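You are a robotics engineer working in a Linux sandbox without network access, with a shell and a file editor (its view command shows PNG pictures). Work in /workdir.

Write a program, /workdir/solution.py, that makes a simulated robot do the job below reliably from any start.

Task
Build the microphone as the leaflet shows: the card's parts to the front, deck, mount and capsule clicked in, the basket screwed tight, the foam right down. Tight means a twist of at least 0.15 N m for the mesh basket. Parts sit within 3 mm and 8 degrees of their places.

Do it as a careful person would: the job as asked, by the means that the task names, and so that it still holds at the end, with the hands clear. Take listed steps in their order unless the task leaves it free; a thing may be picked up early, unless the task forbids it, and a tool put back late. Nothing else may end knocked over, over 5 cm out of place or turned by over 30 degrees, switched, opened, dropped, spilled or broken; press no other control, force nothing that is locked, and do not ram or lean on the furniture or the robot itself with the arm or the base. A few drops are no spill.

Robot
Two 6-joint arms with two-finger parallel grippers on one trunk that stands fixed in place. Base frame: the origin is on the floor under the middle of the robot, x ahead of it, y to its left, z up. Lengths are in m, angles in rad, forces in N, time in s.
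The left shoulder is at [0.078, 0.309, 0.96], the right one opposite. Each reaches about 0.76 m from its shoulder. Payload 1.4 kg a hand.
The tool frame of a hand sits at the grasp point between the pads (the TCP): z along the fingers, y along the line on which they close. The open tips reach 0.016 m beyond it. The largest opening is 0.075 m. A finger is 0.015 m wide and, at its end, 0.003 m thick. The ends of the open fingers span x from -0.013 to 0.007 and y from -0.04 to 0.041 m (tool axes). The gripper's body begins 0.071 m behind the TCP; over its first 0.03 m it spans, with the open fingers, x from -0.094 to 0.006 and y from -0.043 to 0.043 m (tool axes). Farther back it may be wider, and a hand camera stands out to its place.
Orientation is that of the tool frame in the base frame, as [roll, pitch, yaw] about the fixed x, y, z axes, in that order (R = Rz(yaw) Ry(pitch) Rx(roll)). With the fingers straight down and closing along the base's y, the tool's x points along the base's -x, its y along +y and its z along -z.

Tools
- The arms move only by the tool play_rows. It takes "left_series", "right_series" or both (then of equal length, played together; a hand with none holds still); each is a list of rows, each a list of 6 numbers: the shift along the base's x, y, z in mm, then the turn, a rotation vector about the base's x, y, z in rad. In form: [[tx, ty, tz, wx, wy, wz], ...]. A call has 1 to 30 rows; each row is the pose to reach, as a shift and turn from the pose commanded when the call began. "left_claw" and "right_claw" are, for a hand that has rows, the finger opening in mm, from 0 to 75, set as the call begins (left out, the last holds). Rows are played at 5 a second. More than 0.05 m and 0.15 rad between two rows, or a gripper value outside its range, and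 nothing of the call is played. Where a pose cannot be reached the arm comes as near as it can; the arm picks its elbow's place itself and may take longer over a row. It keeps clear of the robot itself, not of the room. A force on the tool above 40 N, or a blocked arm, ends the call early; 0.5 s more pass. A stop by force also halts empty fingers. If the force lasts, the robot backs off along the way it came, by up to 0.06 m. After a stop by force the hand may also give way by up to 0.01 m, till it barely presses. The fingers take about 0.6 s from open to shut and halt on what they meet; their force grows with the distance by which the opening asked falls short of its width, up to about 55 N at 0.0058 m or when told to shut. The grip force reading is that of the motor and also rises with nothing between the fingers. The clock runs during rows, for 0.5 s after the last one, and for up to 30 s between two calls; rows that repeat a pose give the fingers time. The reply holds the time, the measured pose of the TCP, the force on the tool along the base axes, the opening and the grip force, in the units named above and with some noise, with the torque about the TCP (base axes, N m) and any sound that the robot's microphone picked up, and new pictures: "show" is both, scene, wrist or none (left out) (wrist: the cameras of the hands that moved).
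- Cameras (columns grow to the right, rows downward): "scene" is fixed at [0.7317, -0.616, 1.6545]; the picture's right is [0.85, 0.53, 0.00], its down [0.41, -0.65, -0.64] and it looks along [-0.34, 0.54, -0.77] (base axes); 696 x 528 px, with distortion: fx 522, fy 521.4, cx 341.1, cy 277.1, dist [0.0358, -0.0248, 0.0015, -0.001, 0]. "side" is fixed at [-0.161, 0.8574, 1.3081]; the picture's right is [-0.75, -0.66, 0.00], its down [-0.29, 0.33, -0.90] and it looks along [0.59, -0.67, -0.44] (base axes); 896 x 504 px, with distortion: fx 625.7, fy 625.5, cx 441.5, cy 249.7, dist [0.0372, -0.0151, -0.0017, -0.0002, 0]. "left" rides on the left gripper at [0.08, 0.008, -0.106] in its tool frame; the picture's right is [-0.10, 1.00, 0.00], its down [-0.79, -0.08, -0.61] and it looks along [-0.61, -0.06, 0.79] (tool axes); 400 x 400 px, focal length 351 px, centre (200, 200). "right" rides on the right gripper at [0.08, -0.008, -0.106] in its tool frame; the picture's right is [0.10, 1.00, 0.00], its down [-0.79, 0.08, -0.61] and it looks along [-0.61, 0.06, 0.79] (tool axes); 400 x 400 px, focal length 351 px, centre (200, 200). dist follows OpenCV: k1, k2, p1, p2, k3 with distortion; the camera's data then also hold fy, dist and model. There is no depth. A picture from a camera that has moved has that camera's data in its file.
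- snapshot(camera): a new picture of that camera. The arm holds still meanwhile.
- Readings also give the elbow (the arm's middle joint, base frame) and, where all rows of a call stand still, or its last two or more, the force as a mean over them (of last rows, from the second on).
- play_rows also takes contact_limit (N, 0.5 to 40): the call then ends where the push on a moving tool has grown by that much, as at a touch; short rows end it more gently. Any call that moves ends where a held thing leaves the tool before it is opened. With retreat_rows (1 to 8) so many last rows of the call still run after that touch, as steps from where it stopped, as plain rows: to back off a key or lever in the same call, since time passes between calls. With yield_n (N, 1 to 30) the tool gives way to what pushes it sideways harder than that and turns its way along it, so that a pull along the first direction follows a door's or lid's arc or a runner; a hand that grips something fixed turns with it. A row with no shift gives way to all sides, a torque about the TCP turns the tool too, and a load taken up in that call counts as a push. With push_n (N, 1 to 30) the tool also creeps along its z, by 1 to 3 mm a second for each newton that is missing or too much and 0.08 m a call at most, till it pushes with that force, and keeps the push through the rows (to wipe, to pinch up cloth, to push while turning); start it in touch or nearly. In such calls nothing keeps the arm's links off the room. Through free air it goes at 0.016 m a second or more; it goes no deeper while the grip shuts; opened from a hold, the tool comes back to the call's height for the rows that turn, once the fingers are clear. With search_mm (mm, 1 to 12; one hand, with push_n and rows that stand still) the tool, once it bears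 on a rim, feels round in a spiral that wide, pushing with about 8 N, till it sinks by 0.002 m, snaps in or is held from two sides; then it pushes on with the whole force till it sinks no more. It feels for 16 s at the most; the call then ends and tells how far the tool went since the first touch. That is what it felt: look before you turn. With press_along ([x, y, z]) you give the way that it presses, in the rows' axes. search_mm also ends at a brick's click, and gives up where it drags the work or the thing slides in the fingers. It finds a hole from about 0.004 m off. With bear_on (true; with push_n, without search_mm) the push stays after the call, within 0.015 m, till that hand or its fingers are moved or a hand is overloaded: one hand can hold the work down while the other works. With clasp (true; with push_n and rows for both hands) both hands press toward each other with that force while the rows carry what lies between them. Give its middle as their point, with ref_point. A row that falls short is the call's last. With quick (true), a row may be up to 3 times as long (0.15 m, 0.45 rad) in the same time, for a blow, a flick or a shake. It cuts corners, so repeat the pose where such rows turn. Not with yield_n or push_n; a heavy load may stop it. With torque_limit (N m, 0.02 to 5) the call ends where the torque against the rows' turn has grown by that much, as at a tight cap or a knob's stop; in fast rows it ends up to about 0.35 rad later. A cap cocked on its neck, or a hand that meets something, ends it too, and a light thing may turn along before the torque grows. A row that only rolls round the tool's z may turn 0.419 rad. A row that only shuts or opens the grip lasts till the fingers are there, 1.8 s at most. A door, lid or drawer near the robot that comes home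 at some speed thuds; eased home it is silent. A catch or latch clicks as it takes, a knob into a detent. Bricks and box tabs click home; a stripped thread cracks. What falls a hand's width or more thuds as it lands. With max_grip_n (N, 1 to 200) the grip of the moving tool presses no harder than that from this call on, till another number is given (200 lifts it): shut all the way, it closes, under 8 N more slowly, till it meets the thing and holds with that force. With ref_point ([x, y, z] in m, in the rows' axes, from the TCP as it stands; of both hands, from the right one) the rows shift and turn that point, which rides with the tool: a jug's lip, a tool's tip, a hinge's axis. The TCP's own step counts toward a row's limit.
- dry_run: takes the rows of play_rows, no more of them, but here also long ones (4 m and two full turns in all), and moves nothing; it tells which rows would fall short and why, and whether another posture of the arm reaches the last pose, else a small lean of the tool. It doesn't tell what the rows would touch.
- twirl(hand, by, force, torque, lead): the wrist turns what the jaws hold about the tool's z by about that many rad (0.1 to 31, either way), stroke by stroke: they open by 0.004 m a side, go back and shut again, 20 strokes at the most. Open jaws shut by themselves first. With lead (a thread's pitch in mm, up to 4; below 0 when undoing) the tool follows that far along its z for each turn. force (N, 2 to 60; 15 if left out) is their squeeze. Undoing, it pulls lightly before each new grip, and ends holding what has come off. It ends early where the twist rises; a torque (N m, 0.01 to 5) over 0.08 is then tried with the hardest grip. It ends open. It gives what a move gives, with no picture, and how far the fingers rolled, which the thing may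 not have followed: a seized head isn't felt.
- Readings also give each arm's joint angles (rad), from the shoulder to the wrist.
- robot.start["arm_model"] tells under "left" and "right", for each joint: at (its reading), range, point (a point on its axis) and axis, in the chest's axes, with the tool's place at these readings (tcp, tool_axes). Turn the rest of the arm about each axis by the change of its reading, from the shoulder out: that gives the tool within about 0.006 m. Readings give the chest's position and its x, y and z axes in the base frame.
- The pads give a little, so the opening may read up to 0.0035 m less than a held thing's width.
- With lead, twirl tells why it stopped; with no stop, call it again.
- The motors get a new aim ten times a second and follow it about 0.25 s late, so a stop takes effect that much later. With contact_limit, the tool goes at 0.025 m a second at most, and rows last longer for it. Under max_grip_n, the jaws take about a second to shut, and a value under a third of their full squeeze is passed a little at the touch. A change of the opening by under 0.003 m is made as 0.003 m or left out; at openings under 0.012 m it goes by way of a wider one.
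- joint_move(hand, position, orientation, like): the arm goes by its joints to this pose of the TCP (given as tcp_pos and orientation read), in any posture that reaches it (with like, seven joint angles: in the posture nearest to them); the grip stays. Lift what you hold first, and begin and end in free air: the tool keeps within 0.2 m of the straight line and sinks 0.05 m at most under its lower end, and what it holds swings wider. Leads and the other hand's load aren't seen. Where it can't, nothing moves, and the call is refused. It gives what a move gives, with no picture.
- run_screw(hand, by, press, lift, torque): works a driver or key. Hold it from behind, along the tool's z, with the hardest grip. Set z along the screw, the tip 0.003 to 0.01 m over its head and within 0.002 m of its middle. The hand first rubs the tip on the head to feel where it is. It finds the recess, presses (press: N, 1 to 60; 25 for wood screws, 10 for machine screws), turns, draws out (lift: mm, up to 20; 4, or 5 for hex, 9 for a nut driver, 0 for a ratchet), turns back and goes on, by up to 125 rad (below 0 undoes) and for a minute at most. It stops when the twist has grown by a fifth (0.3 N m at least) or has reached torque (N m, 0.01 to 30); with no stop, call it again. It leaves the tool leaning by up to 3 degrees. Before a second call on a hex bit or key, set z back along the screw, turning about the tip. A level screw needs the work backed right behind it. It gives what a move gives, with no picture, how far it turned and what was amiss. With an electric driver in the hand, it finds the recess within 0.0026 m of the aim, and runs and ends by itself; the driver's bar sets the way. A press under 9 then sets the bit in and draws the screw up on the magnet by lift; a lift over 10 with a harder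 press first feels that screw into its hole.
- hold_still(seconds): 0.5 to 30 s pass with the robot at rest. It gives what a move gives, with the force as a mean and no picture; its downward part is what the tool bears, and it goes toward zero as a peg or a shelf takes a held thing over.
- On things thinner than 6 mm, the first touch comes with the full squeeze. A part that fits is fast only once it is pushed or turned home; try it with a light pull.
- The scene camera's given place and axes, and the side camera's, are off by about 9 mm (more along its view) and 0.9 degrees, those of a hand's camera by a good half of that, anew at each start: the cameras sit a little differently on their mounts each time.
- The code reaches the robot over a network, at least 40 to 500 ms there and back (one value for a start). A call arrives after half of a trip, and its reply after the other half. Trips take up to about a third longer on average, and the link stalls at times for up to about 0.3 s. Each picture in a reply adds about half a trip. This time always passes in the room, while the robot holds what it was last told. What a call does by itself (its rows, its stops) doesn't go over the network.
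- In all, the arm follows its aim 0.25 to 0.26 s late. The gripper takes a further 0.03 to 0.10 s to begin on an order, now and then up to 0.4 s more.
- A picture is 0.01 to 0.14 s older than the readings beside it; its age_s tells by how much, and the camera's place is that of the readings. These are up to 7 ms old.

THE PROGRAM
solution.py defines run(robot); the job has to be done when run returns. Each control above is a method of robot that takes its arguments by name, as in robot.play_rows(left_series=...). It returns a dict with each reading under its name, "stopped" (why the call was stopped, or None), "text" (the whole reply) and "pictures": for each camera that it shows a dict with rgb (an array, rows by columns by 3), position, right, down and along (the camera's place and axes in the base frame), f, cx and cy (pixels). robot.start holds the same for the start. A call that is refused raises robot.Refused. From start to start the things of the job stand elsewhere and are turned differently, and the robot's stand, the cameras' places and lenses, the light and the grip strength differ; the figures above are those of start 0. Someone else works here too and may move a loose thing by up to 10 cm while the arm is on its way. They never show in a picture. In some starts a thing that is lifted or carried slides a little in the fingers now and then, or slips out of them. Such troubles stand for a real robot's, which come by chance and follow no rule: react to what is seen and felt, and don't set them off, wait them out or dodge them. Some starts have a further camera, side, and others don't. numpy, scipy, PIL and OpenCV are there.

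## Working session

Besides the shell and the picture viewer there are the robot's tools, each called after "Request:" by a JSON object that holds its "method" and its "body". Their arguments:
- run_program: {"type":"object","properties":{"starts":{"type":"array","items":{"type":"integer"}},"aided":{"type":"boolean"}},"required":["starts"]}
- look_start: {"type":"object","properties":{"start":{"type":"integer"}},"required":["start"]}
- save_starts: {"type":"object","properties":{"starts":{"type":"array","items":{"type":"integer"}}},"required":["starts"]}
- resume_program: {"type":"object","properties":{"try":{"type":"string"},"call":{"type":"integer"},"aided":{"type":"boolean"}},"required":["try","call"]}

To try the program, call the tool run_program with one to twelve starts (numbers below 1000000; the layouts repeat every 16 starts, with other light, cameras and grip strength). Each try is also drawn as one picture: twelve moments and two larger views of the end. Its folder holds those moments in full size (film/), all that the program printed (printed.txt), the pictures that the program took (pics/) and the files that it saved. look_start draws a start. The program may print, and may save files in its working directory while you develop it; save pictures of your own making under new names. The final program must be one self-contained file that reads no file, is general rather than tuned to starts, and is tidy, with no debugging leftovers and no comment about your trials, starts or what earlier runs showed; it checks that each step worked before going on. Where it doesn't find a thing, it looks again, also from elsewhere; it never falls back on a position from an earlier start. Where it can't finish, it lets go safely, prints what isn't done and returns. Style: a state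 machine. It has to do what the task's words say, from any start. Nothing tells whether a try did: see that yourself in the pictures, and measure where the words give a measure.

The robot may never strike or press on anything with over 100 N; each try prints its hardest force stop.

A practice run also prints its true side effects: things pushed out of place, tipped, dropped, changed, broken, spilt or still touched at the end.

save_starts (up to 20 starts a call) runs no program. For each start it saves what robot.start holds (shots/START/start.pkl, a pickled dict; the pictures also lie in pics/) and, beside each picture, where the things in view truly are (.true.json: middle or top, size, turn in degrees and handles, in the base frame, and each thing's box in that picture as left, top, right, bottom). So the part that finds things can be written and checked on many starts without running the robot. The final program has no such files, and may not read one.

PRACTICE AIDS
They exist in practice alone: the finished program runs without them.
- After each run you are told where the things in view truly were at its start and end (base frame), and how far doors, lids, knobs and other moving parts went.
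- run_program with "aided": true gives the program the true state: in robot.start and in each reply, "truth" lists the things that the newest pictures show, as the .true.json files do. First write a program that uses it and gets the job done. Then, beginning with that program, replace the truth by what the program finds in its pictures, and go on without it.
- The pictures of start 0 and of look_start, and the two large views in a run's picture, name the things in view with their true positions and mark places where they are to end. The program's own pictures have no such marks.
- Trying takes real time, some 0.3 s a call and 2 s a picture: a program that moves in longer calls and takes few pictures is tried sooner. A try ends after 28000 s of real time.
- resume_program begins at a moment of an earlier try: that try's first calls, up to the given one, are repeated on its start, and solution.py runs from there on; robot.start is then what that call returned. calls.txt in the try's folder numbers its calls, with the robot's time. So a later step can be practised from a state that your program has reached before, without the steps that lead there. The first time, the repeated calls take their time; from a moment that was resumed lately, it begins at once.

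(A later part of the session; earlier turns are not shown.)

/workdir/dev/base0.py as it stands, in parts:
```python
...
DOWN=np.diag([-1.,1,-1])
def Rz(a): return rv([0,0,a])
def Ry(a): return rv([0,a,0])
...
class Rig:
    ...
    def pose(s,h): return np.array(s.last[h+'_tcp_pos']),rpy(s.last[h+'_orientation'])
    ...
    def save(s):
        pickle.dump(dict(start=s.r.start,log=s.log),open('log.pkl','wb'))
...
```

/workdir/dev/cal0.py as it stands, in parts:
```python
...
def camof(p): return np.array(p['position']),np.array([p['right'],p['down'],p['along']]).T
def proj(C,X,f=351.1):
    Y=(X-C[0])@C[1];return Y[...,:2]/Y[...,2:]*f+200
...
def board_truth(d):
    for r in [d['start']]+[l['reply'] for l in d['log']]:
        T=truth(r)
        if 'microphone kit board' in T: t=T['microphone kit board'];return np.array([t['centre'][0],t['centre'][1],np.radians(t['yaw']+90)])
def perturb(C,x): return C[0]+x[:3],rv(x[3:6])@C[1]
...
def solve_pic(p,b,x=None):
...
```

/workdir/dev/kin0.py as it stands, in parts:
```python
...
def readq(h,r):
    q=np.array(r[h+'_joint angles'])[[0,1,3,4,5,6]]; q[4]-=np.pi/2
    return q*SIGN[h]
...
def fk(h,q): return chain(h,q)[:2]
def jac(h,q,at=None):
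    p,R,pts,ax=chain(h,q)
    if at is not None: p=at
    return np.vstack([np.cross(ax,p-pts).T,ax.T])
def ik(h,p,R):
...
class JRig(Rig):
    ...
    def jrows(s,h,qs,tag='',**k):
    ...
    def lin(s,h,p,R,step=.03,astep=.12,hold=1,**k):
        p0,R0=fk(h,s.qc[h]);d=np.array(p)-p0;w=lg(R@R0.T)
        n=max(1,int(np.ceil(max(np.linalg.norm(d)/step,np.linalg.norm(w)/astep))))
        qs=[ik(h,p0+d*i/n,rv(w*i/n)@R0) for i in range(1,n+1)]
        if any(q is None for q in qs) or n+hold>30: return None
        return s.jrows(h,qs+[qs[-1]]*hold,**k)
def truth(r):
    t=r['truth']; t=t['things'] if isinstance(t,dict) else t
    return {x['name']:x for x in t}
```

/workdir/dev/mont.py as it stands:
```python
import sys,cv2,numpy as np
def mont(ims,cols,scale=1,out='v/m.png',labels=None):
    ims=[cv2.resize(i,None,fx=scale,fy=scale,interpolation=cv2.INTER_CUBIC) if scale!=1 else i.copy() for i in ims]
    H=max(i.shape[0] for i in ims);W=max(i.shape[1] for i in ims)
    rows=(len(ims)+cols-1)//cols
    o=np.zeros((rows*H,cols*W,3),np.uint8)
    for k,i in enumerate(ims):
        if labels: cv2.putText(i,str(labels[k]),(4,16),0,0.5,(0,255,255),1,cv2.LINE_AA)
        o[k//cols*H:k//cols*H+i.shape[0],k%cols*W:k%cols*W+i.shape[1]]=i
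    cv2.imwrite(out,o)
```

View /workdir/v/a.png

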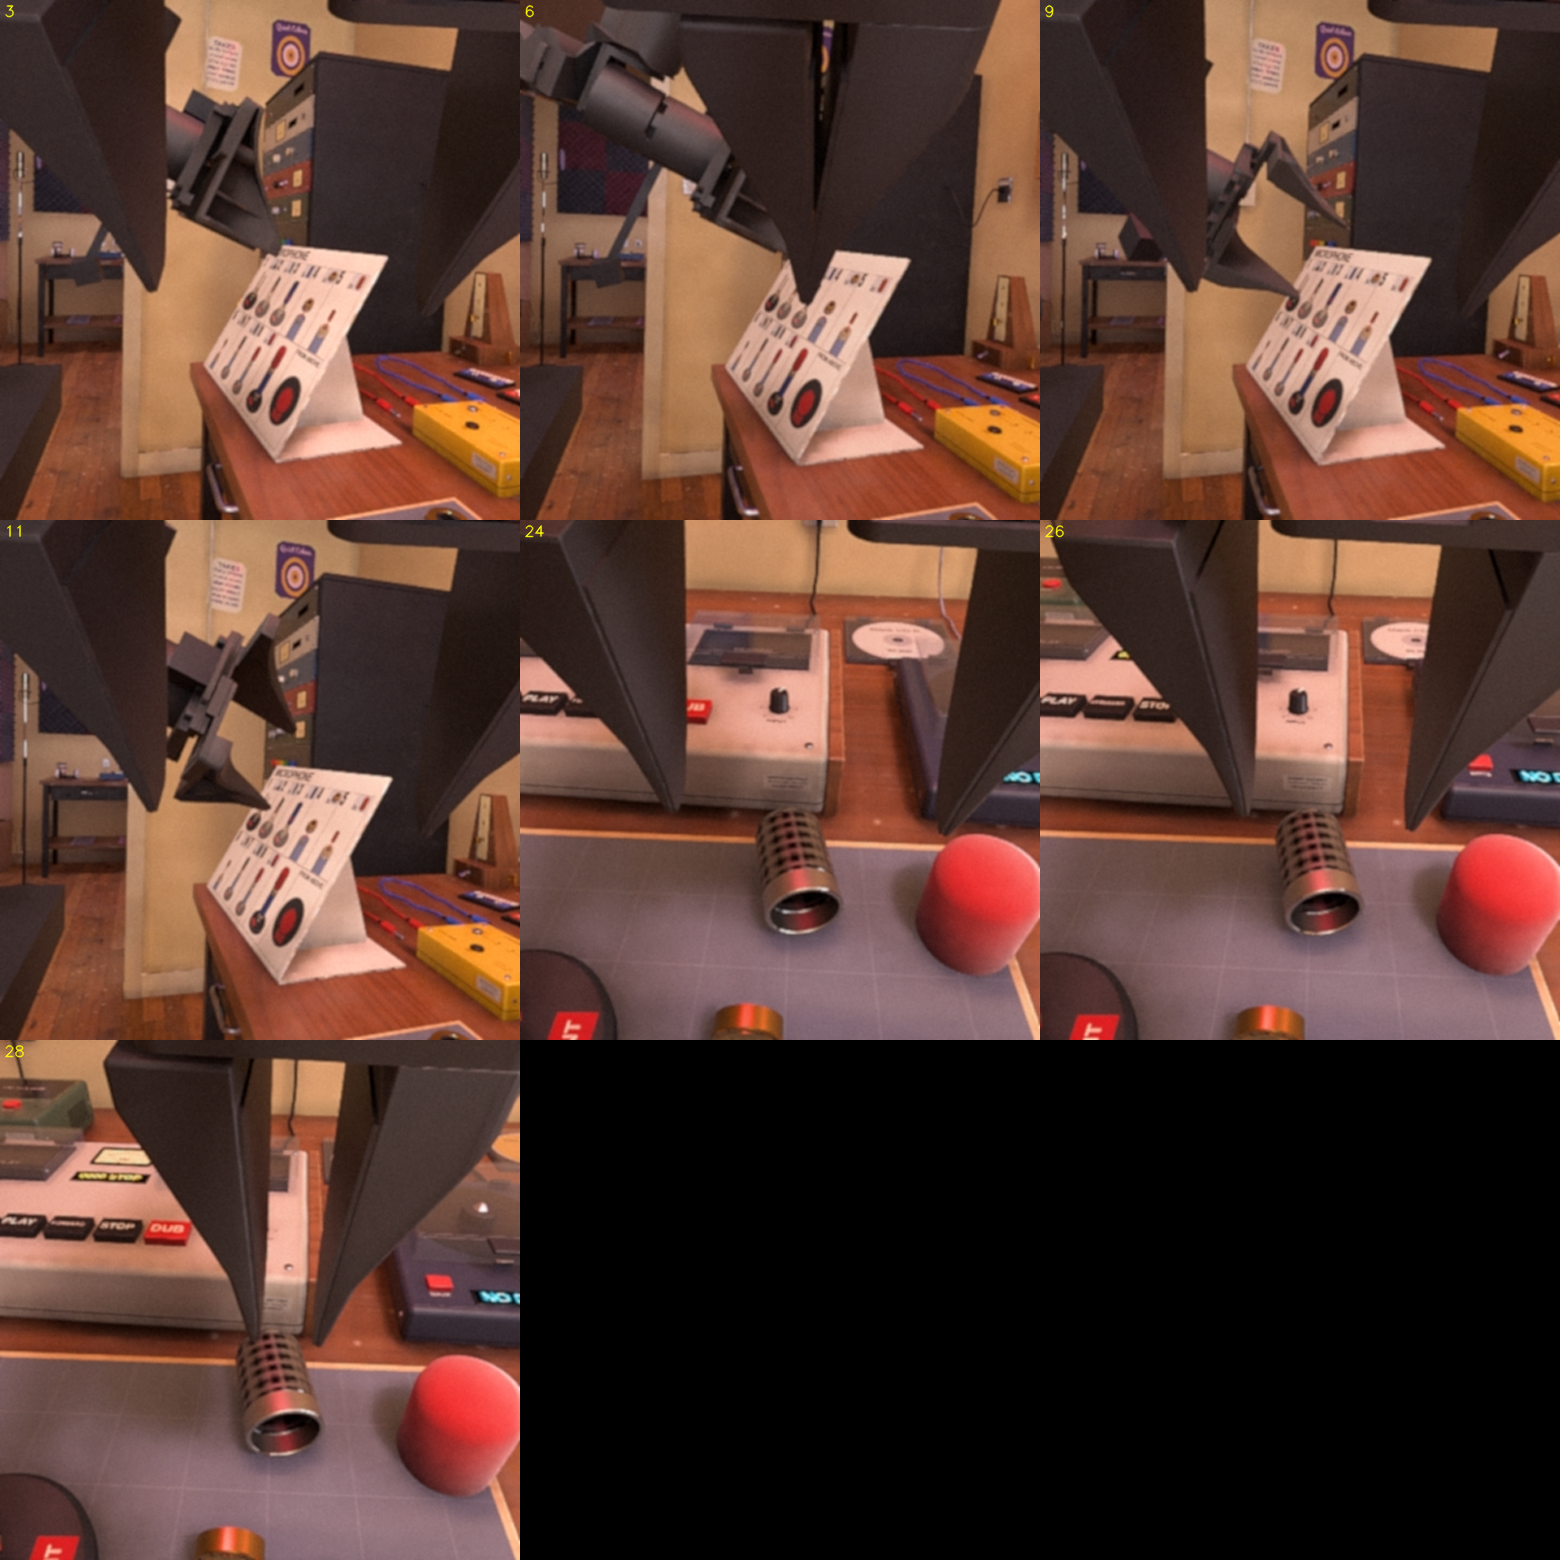

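View /workdir/v/b.png

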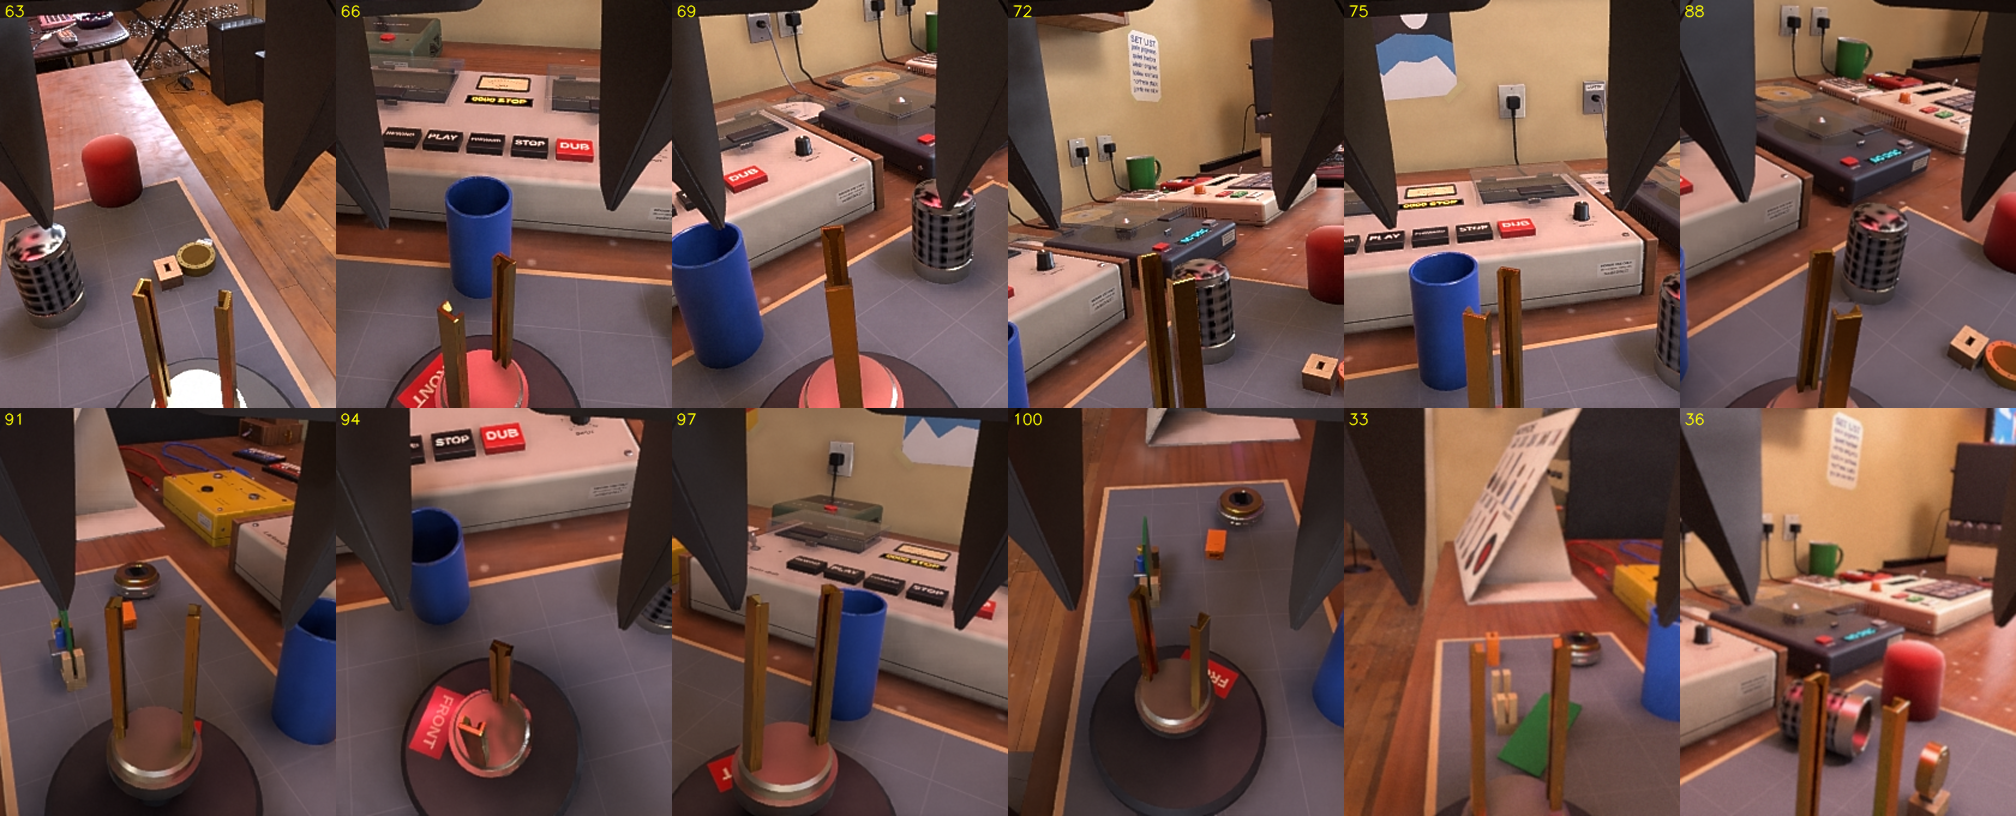

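```bash
cd /workdir; cat >> dev/cal0.py <<'E'
def crops(run,tag,half=60,dz=0,name=None,scale=3):
    d=pickle.load(open(f'runs/{run}/log.pkl','rb'));b=board_truth(d) if 'start0' not in run else np.array([.514,-.121,np.radians(2)]);o=[]
    x0={}
    for i,l in enumerate(d['log']):
        if l['tag']==tag:
            h=l['hand'];p=l['reply']['pictures'][h];T=truth(l['reply'])
            if (name or tag) not in T: continue
            t=T[name or tag];bx=t['box'];c=np.array([(bx[0]+bx[2])/2,(bx[1]+bx[3])/2]) if dz==0 else np.array([(bx[0]+bx[2])/2,bx[3]-dz])
            im=cv2.getRectSubPix(p['rgb'][...,::-1].copy(),(2*half,2*half),tuple(map(float,c)))
            im=cv2.resize(cv2.rotate(im,cv2.ROTATE_180),None,fx=scale,fy=scale,interpolation=cv2.INTER_CUBIC)
            o.append((i,(255*(im/255.)**.75).astype(np.uint8)))
    return o
E
python3 - <<'E'
exec(open('dev/cal0.py').read())
o=[]
for t in('capsule deck','capsule mount','microphone capsule'): o+=crops('004_start3',t,66)
o+=crops('004_start0','microphone capsule',66)
o+=crops('004_start3','circuit card',99,scale=2)[:4]
mont([x for _,x in o],5,1,'v/a.png',[i for i,_ in o])
E
```

```text
Traceback (most recent call last):
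  File "<stdin>", line 3, in <module>
  File "<string>", line 90, in crops
KeyError: 'box'
```

View /workdir/v/a.png

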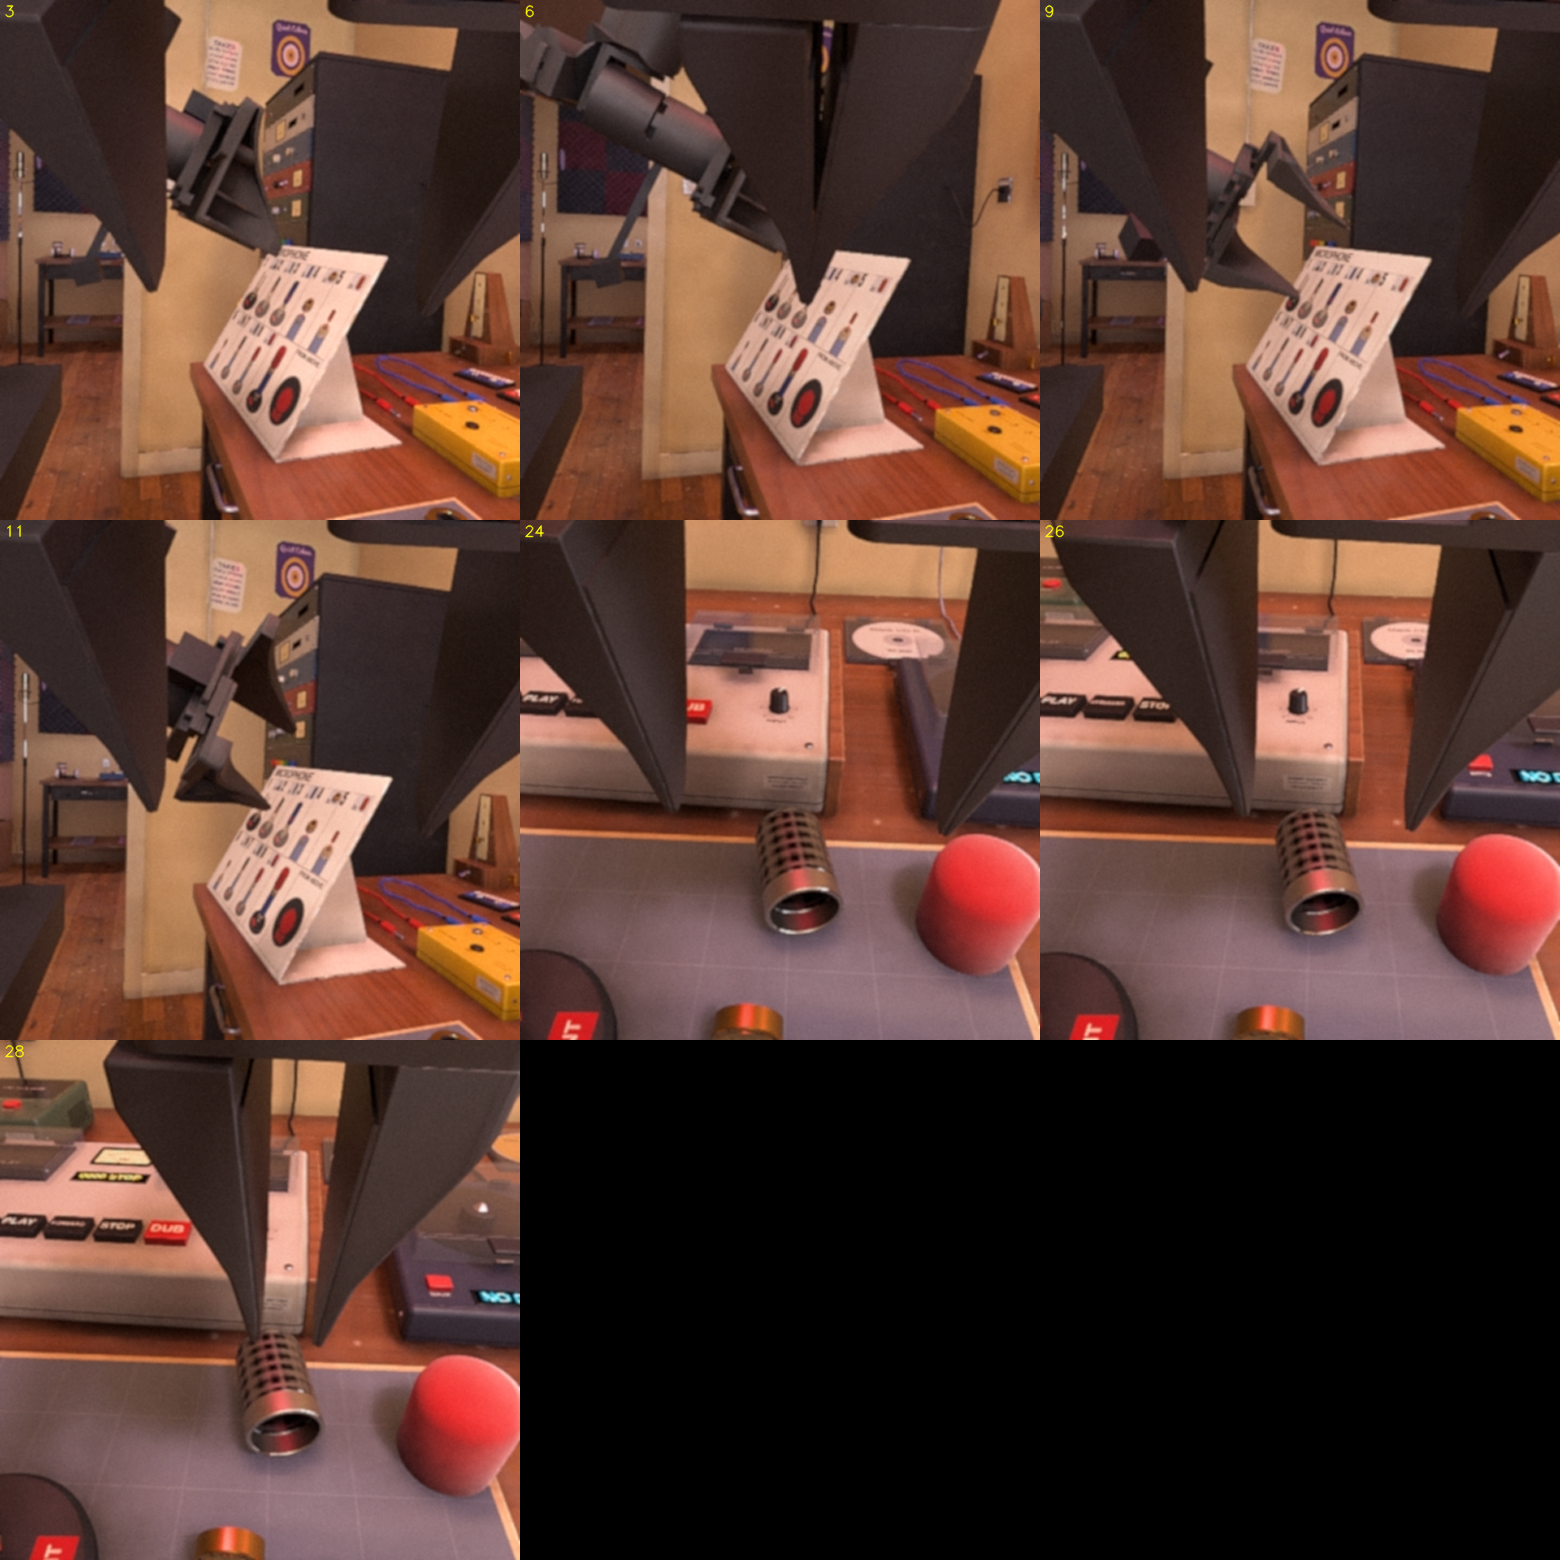

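```bash
cd /workdir; rm v/a.png; python3 - <<'E'
s=open('dev/cal0.py').read()
s=s.replace("t=T[name or tag];bx=t['box'];c=np.array([(bx[0]+bx[2])/2,(bx[1]+bx[3])/2]) if dz==0 else np.array([(bx[0]+bx[2])/2,bx[3]-dz])","t=T[name or tag];r=solve_pic(p,b);c=proj(perturb(camof(p),r[0]) if r else camof(p),np.array(t['centre'])+[0,0,dz])")
open('dev/cal0.py','w').write(s)
exec(s)
o=[]
for t in('capsule deck','capsule mount','microphone capsule'): o+=crops('004_start3',t,66)
o+=crops('004_start0','microphone capsule',66)
o+=crops('004_start3','circuit card',99,scale=2)[:4]
mont([x for _,x in o],5,1,'v/a.png',[i for i,_ in o])
E
```

```text
(no output)
```

View /workdir/v/a.png

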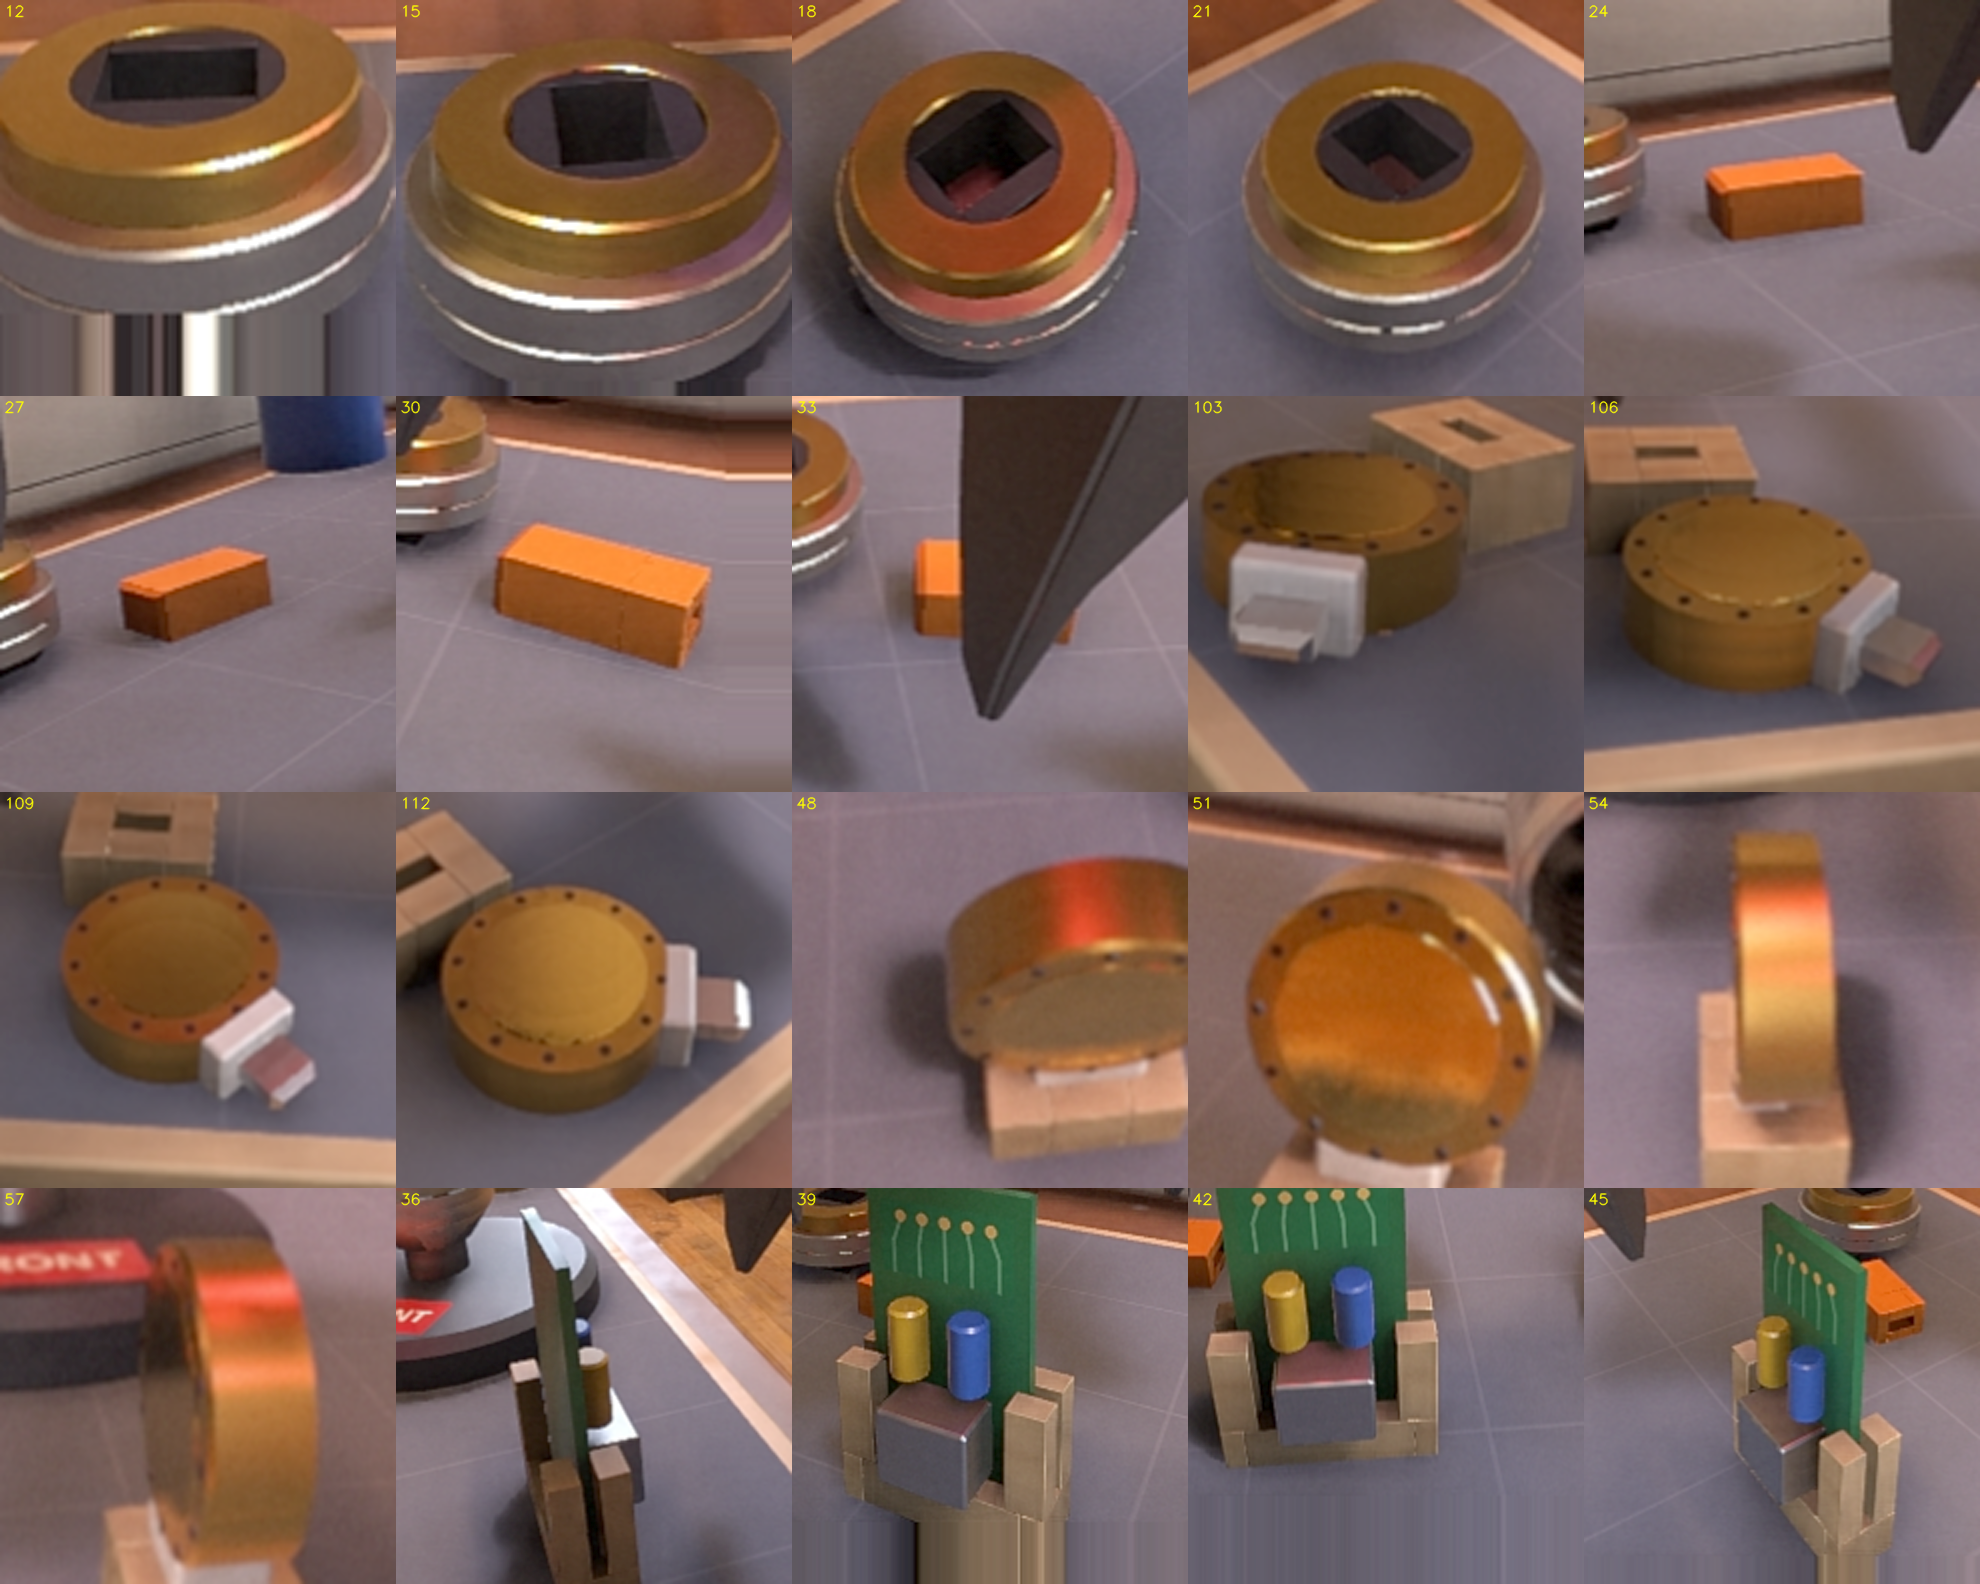

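```bash
cd /workdir
cat > dev/e4.py <<'E'
def run(robot):
    g=JRig(robot);T=truth(robot.start);rng=np.random.default_rng(1);np.set_printoptions(precision=1,suppress=True,linewidth=170)
    b=T['microphone kit board']['centre'];h='right'
    D=np.array([4,20,18,20,17,15])*1e-3
    try:
        g.lin('left',[0.2,0.36,1.0],DOWN)
        for k in range(4):
            R=Rz(rng.uniform(0,.8))@Ry(-rng.uniform(.3,1.))@DOWN;p=np.array([.42,-.2,.97])+rng.uniform(-.02,.02,3);qd=ik(h,p,R)
            g.lin(h,p,R,hold=0)
            for n,a in((8,1.6),(14,1.6),(14,1.3)):
                g.jrows(h,[qd+rng.uniform(-.04,.04,6)]*2)
                r=g.jrows(h,[qd+D*a*(-1)**i*(1-.6*i/n) for i in range(n)]+[qd],tag='dith')
                print('dither',n,a,(readq(h,r)-qd)*1e3)
            s=np.sign(rng.uniform(-1,1,6));off=D*s
            for it in range(4):
                r=g.jrows(h,[qd-s*(D+.015)]*2+[qd+off-s*.008,qd+off,qd+off,qd],tag='ilc');e=readq(h,r)-qd;off-=e
                print('ilc',it,e*1e3,(fk(h,readq(h,r))[0]-p)*1e3)
        K=np.array([80,80,80,10,10,10.])
        g.jrows(h,[g.qc[h]]*3,right_claw=0)
        for tilt in(.2,.8):
            R=Rz(.3)@Ry(-tilt)@DOWN;p=np.array([b[0]-.0,b[1]-.205,.77]) if b[0]>.45 else np.array([b[0]-.04,b[1]-.215,.77])
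            tip=R@[.003,0,.016]
            g.lin(h,p+[0,0,.2]-tip,R);g.lin(h,p+[0,0,.03]-tip,R)
            r=g.lin(h,p+[0,0,-.012]-tip,R,step=.005,hold=3);q0=readq(h,r);J=jac(h,q0,fk(h,q0)[0]+tip)[:3]
            print('touch',(fk(h,q0)[0]+fk(h,q0)[1]@[.003,0,.016]-p)*1e3,r['right_contact_force'],(q0-g.qc[h])*1e3)
            for F in(3,6,10,15,20,25,0):
                q=q0+J.T@[0,0,-F]/K;qc=g.qc[h]
                r=g.jrows(h,[qc+(q-qc)*t for t in np.linspace(0,1,6)[1:]]+[q]*4,tag='press');q1=readq(h,r)
                print('F',F,r['right_contact_force'],np.array(r['right_wrist_torque'])*10,'dq',(q1-q0)*1e3,'tip',(J@(q1-q0))*1e3,'Fmodel',np.linalg.solve(jac(h,q1,fk(h,q1)[0]).T,K*(q1-g.qc[h]))*[1,1,1,10,10,10])
                if r['stopped']: break
            g.lin(h,p+[0,0,.2]-tip,R)
    finally: g.save()
E
cat dev/base0.py dev/kin0.py dev/e4.py > solution.py
```

```text
(no output)
```

Request:
{"method": "run_program", "body": {"starts": [11], "aided": true}}

```text
start 11: the program crashed; ended at 7 s after 4 calls; force stops 0; side effects: none; picture: runs/005_start11/film.png
truly, at the start (base frame, m): microphone foot middle [0.502, 0.03, 0.833], turned 75.0 degrees; circuit card middle [0.399, 0.077, 0.774], turned 40.0 degrees; body tube middle [0.556, 0.185, 0.809], turned -117.0 degrees; foam hood middle [0.485, -0.305, 0.792], turned -172.0 degrees; capsule deck middle [0.482, 0.263, 0.78], turned 173.0 degrees; capsule mount middle [0.415, 0.265, 0.783], turned -90.0 degrees; microphone capsule middle [0.415, -0.085, 0.794], turned -90.0 degrees; mesh basket middle [0.505, -0.09, 0.804], turned -90.0 degrees; microphone kit board middle [0.46, 0.045, 0.779], turned -90.0 degrees; cassette deck rewind button middle [0.645, 0.135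, 0.826], slid to -0.0 (shut 0.0, open 0.002); cassette deck play button middle [0.645, 0.095, 0.826], slid to -0.0 (shut 0.0, open 0.002); cassette deck power switch middle [0.659, 0.21, 0.835], turned to 0.0 degrees (shut 0.0, open 50.0); cassette deck forward button middle [0.645, 0.055, 0.826], slid to -0.0 (shut 0.0, open 0.002); disc writer verify button middle [0.63, -0.353, 0.802], slid to -0.0 (shut 0.0, open 0.002); drum sampler erase button middle [0.635, -0.525, 0.807], slid to -0.0 (shut 0.0, open 0.002); cassette deck stop button middle [0.645, 0.015, 0.826], slid to -0.0 (shut 0.0, open 0.002)
truly, at the end (base frame, m): microphone foot middle [0.502, 0.03, 0.833], turned 75.0 degrees; circuit card middle [0.399, 0.077, 0.774], turned 40.0 degrees; body tube middle [0.556, 0.185, 0.809], turned -117.0 degrees; foam hood middle [0.485, -0.305, 0.792], turned -172.0 degrees; capsule deck middle [0.482, 0.263, 0.78], turned 173.0 degrees; capsule mount middle [0.415, 0.265, 0.783], turned -90.0 degrees; microphone capsule middle [0.415, -0.085, 0.794], turned -90.0 degrees; mesh basket middle [0.505, -0.09, 0.804], turned -90.0 degrees; disc writer write button middle [0.63, -0.237, 0.802], slid to -0.0 (shut 0.0, open 0.002); cassette deck input knob middle [0.66, -0.095, 0.831], turned to 162.0 degrees (shut 0.0, open 270.0); microphone kit board middle [0.46, 0.045, 0.779], turned -90.0 degrees; cassette deck dub button middle [0.645, -0.025, 0.826], slid to -0.0 (shut 0.0, open 0.002); disc writer verify button middle [0.63, -0.353, 0.802], slid to -0.0 (shut 0.0, open 0.002); cassette deck stop button middle [0.645, 0.015, 0.826], slid to -0.0 (shut 0.0, open 0.002); cassette deck forward button middle [0.645, 0.055, 0.826], slid to -0.0 (shut 0.0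, open 0.002); microphone leaflet middle [0.446, 0.608, 0.893], turned -90.0 degrees
truly, parts that move: cassette deck rewind button slides from 0 (shut) to 2 (open) mm: -0 at the start, -0 to -0 on the way, -0 at the end; cassette deck play button slides from 0 (shut) to 2 (open) mm: -0 at the start, -0 to -0 on the way, -0 at the end; cassette deck power switch turns from 0 (shut) to 50 (open) degrees: 0 at the start, 0 to 0 on the way, 0 at the end; cassette deck forward button slides from 0 (shut) to 2 (open) mm: -0 at the start, -0 to -0 on the way, -0 at the end; disc writer verify button slides from 0 (shut) to 2 (open) mm: -0 at the start, -0 to -0 on the way, -0 at the end; drum sampler erase button slides from 0 (shut) to 2 (open) mm: -0 at the start, -0 to -0 on the way, -0 at the end; cassette deck stop button slides from 0 (shut) to 2 (open) mm: -0 at the start, -0 to -0 on the way, -0 at the end; drum sampler play button slides from 0 (shut) to 2 (open) mm: -0 at the start, -0 to -0 on the way, -0 at the end
Traceback (most recent call last):
  File "solution.py", line 100, in run
    r=g.jrows(h,[qd+D*a*(-1)**i*(1-.6*i/n) for i in range(n)]+[qd],tag='dith')
  File "solution.py", line 75, in jrows
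    s.qc[h]=np.array(qs[-1]);r=s.call('play_rows',tag,**{h+'_series':rows},**k)
                               ~~~~~~^^^^^^^^^^^^^^^^^^^^^^^^^^^^^^^^^^^^^^^^^^
  File "solution.py", line 19, in call
    r=getattr(s.r,name)(**k)
Refused: row 2 steps farther than a row can; nothing moved
```

```bash
cd /workdir; head -30 runs/005_start11/printed.txt
```

```text
Traceback (most recent call last):
  File "solution.py", line 100, in run
    r=g.jrows(h,[qd+D*a*(-1)**i*(1-.6*i/n) for i in range(n)]+[qd],tag='dith')
  File "solution.py", line 75, in jrows
    s.qc[h]=np.array(qs[-1]);r=s.call('play_rows',tag,**{h+'_series':rows},**k)
                               ~~~~~~^^^^^^^^^^^^^^^^^^^^^^^^^^^^^^^^^^^^^^^^^^
  File "solution.py", line 19, in call
    r=getattr(s.r,name)(**k)
Refused: row 2 steps farther than a row can; nothing moved
```

```bash
cd /workdir; sed -i 's/qd+D\*a\*(-1)\*\*i/qd+D*[1,1,-1,1,1,1]*a*(-1)**i/; s/\[qd+rng.uniform(-.04,.04,6)\]\*2/[qd+rng.uniform(-.03,.03,6)*[1,.7,.7,.7,1,1]]*2+[qd]/; s/\[qd-s\*(D+.015)\]\*2+\[qd+off-s/[qd-s*(D+.012)]*2+[qd,qd+off-s/' dev/e4.py; cat dev/base0.py dev/kin0.py dev/e4.py > solution.py
```

```text
(no output)
```

Request:
{"method": "run_program", "body": {"starts": [11], "aided": true}}

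```text
start 11: the program ran to its end; ended at 153 s after 66 calls; force stops 0; side effects: none; picture: runs/006_start11/film.png
truly, at the start (base frame, m): microphone foot middle [0.502, 0.03, 0.833], turned 75.0 degrees; circuit card middle [0.399, 0.077, 0.774], turned 40.0 degrees; body tube middle [0.556, 0.185, 0.809], turned -117.0 degrees; foam hood middle [0.485, -0.305, 0.792], turned -172.0 degrees; capsule deck middle [0.482, 0.263, 0.78], turned 173.0 degrees; capsule mount middle [0.415, 0.265, 0.783], turned -90.0 degrees; microphone capsule middle [0.415, -0.085, 0.794], turned -90.0 degrees; mesh basket middle [0.505, -0.09, 0.804], turned -90.0 degrees; microphone kit board middle [0.46, 0.045, 0.779], turned -90.0 degrees; cassette deck rewind button middle [0.645, 0.135, 0.826], slid to -0.0 (shut 0.0, open 0.002); cassette deck play button middle [0.645, 0.095, 0.826], slid to -0.0 (shut 0.0, open 0.002); cassette deck power switch middle [0.659, 0.21, 0.835], turned to 0.0 degrees (shut 0.0, open 50.0); cassette deck forward button middle [0.645, 0.055, 0.826], slid to -0.0 (shut 0.0, open 0.002); disc writer verify button middle [0.63, -0.353, 0.802], slid to -0.0 (shut 0.0, open 0.002); drum sampler erase button middle [0.635, -0.525, 0.807], slid to -0.0 (shut 0.0, open 0.002); cassette deck stop button middle [0.645, 0.015, 0.826], slid to -0.0 (shut 0.0, open 0.002)
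truly, at the end (base frame, m): microphone foot middle [0.502, 0.03, 0.833], turned 75.0 degrees; circuit card middle [0.399, 0.077, 0.774], turned 40.0 degrees; body tube middle [0.556, 0.185, 0.809], turned -117.0 degrees; foam hood middle [0.485, -0.305, 0.792], turned -172.0 degrees; capsule deck middle [0.482, 0.263, 0.78], turned 173.0 degrees; capsule mount middle [0.415, 0.265, 0.783], turned -90.0 degrees; microphone capsule middle [0.415, -0.085, 0.794], turned -90.0 degrees; mesh basket middle [0.505, -0.09, 0.804], turned -90.0 degrees; cassette deck input knob middle [0.66, -0.095, 0.831], turned to 162.0 degrees (shut 0.0, open 270.0); cassette deck dub button middle [0.645, -0.025, 0.826], slid to -0.0 (shut 0.0, open 0.002); cassette deck stop button middle [0.645, 0.015, 0.826], slid to -0.0 (shut 0.0, open 0.002); disc writer write button middle [0.63, -0.237, 0.802], slid to -0.0 (shut 0.0, open 0.002); cassette deck forward button middle [0.645, 0.055, 0.826], slid to -0.0 (shut 0.0, open 0.002); record well lid middle [0.764, -0.06, 0.837], turned to -0.0 degrees (shut 0.0, open 100.0); cassette deck play button middle [0.645, 0.095, 0.826], slid to -0.0 (shut 0.0, open 0.002); disc writer lid middle [0.732, -0.295, 0.82], turned to -0.0 degrees (shut 0.0, open 100.0)
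truly, parts that move: cassette deck rewind button slides from 0 (shut) to 2 (open) mm: -0 at the start, -0 to -0 on the way, -0 at the end; cassette deck play button slides from 0 (shut) to 2 (open) mm: -0 at the start, -0 to -0 on the way, -0 at the end; cassette deck power switch turns from 0 (shut) to 50 (open) degrees: 0 at the start, 0 to 0 on the way, 0 at the end; cassette deck forward button slides from 0 (shut) to 2 (open) mm: -0 at the start, -0 to -0 on the way, -0 at the end; disc writer verify button slides from 0 (shut) to 2 (open) mm: -0 at the start, -0 to -0 on the way, -0 at the end; drum sampler erase button slides from 0 (shut) to 2 (open) mm: -0 at the start, -0 to -0 on the way, -0 at the end; cassette deck stop button slides from 0 (shut) to 2 (open) mm: -0 at the start, -0 to -0 on the way, -0 at the end; drum sampler play button slides from 0 (shut) to 2 (open) mm: -0 at the start, -0 to -0 on the way, -0 at the end
  0.5 -0.7]
ilc 1 [-0.1  2.8  7.8 -2.3  1.  -0.1] [-1.3 -0.4 -3.4]
ilc 2 [-0.1 -2.2  0.8  2.7 -3.  -4.1] [-0.8  0.2  0.3]
ilc 3 [-0.1 -1.2  0.8 -0.3  1.  -0.1] [-0.1 -0.2  0.2]
dither 8 1.6 [-3.8 -0.9 10.2  4.4 -7.3 -7.3]
dither 14 1.6 [-1.8 -0.9  8.2  4.4 -0.3 -3.3]
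dither 14 1.3 [ 5.2 -0.9  6.2  2.4  3.7 -3.3]
ilc 0 [ 5.2  9.1  8.2 -0.6 -0.3  3.7] [-2.6  1.4 -5.9]
ilc 1 [ 0.2  2.1 -5.8  2.4 -0.3  1.7] [0.9 0.5 1. ]
ilc 2 [-3.8 -2.9 -0.8 -2.6 -5.3 -7.3] [ 1.  -0.6  1.5]
ilc 3 [ 3.2 -0.9  1.2  1.4  1.7  3.7] [-0.9  0.8 -0.2]
touch [ 9.  -0.3  2.8] [0.1, 0.0, 2.7] [ -0.8 -23.7 -23.5  20.4  19.1  13.9]
F 3 [-1.1, 0.3, 0.7] [-0.4 -0.5  0.1] dq [-2.  2.  1.  2.  2.  2.] tip [-0.8 -1.5 -1.1] Fmodel [ 0.2 -0.3  2.7  0.2  0.5 -0.3]
F 6 [-0.9, -0.8, 2.7] [-0.4 -0.3  0.3] dq [ 0.  2. 10.  2.  2.  2.] tip [-4.4 -1.8 -3.2] Fmodel [ -4.1  -1.4   4.9   3.3 -10.1  -0. ]
F 10 [-0.7, -0.6, 7.3] [-0.1  0.8 -0.1] dq [-2.  4. 10.  2.  2.  2.] tip [-4.4 -2.7 -4. ] Fmodel [-3.4 -1.5  8.6  3.4 -8.8 -0.1]
F 15 [-1.7, 0.3, 12.5] [0.  0.3 0.2] dq [-2.  5. 12.  2.  2.  2.] tip [-5.3 -3.1 -4.9] Fmodel [ -4.   -1.7  13.3   4.1 -10.6  -0.1]
F 20 [0.6, -0.9, 16.3] [-0.2  0.5  0.3] dq [-2.  7. 12.  2.  2.  2.] tip [-5.7 -3.2 -5.7] Fmodel [-3.4 -1.5 18.1  3.7 -9.5 -0.1]
F 25 [-1.6, -0.6, 22.0] [0.1 0.1 0. ] dq [-2.  7. 12.  2.  2.  2.] tip [-5.7 -3.2 -5.7] Fmodel [-3.4 -1.5 23.1  3.8 -9.6 -0.1]
F 0 [-2.2, -0.5, -1.0] [ 0.4 -0.5  0. ] dq [0. 4. 8. 2. 3. 2.] tip [-3.9 -1.8 -3.5] Fmodel [-2.7 -0.9 -1.2  1.9 -6.5 -0.1]
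touch [ 6.3  3.3 -1.4] [1.6, 0.9, 4.2] [ -1.7 -22.5 -14.3  16.6  -6.   11.8]
F 3 [1.4, 0.7, 3.4] [-0.1  0.6  0.2] dq [ 0.  0.  0. -4.  0.  2.] tip [0.8 0.4 0.6] Fmodel [-0.1  0.   2.8  0.4 -1.  -0.2]
F 6 [0.2, -0.3, 3.8] [ 0.5 -1.4  0.1] dq [0. 0. 0. 0. 0. 0.] tip [0. 0. 0.] Fmodel [-0.  -0.   6.   0.2 -0.5  0. ]
F 10 [-1.1, 0.2, 10.2] [ 0.9 -0.9  0.1] dq [0. 1. 2. 3. 0. 0.] tip [-1.6 -0.6 -1.4] Fmodel [-0.4 -0.2  9.8  0.6 -1.8  0. ]
F 15 [1.0, 1.1, 13.6] [ 0.3 -1.   0.1] dq [-2.  1.  3. 10. -2. -1.] tip [-3.2 -1.7 -2.8] Fmodel [-0.4 -0.7 15.1  1.4 -1.6  0.7]
press ['stops so far: 1', 'stopped in row 9 (right hand): the arm was blocked (hand on something outside); the commanded pose is now the measured one'] stopped in row 9 (right hand): the arm was blocked (hand on something outside); the commanded pose is now the measured one
F 20 [0.8, 0.2, 1.5] [-0.2  1.1 -0.2] dq [ 0.  0.  0. -4.  0.  2.] tip [0.8 0.4 0.6] Fmodel [-0.1  0.  19.8  0.8 -2.4 -0.2]
 ['stops so far: 1'] None
```

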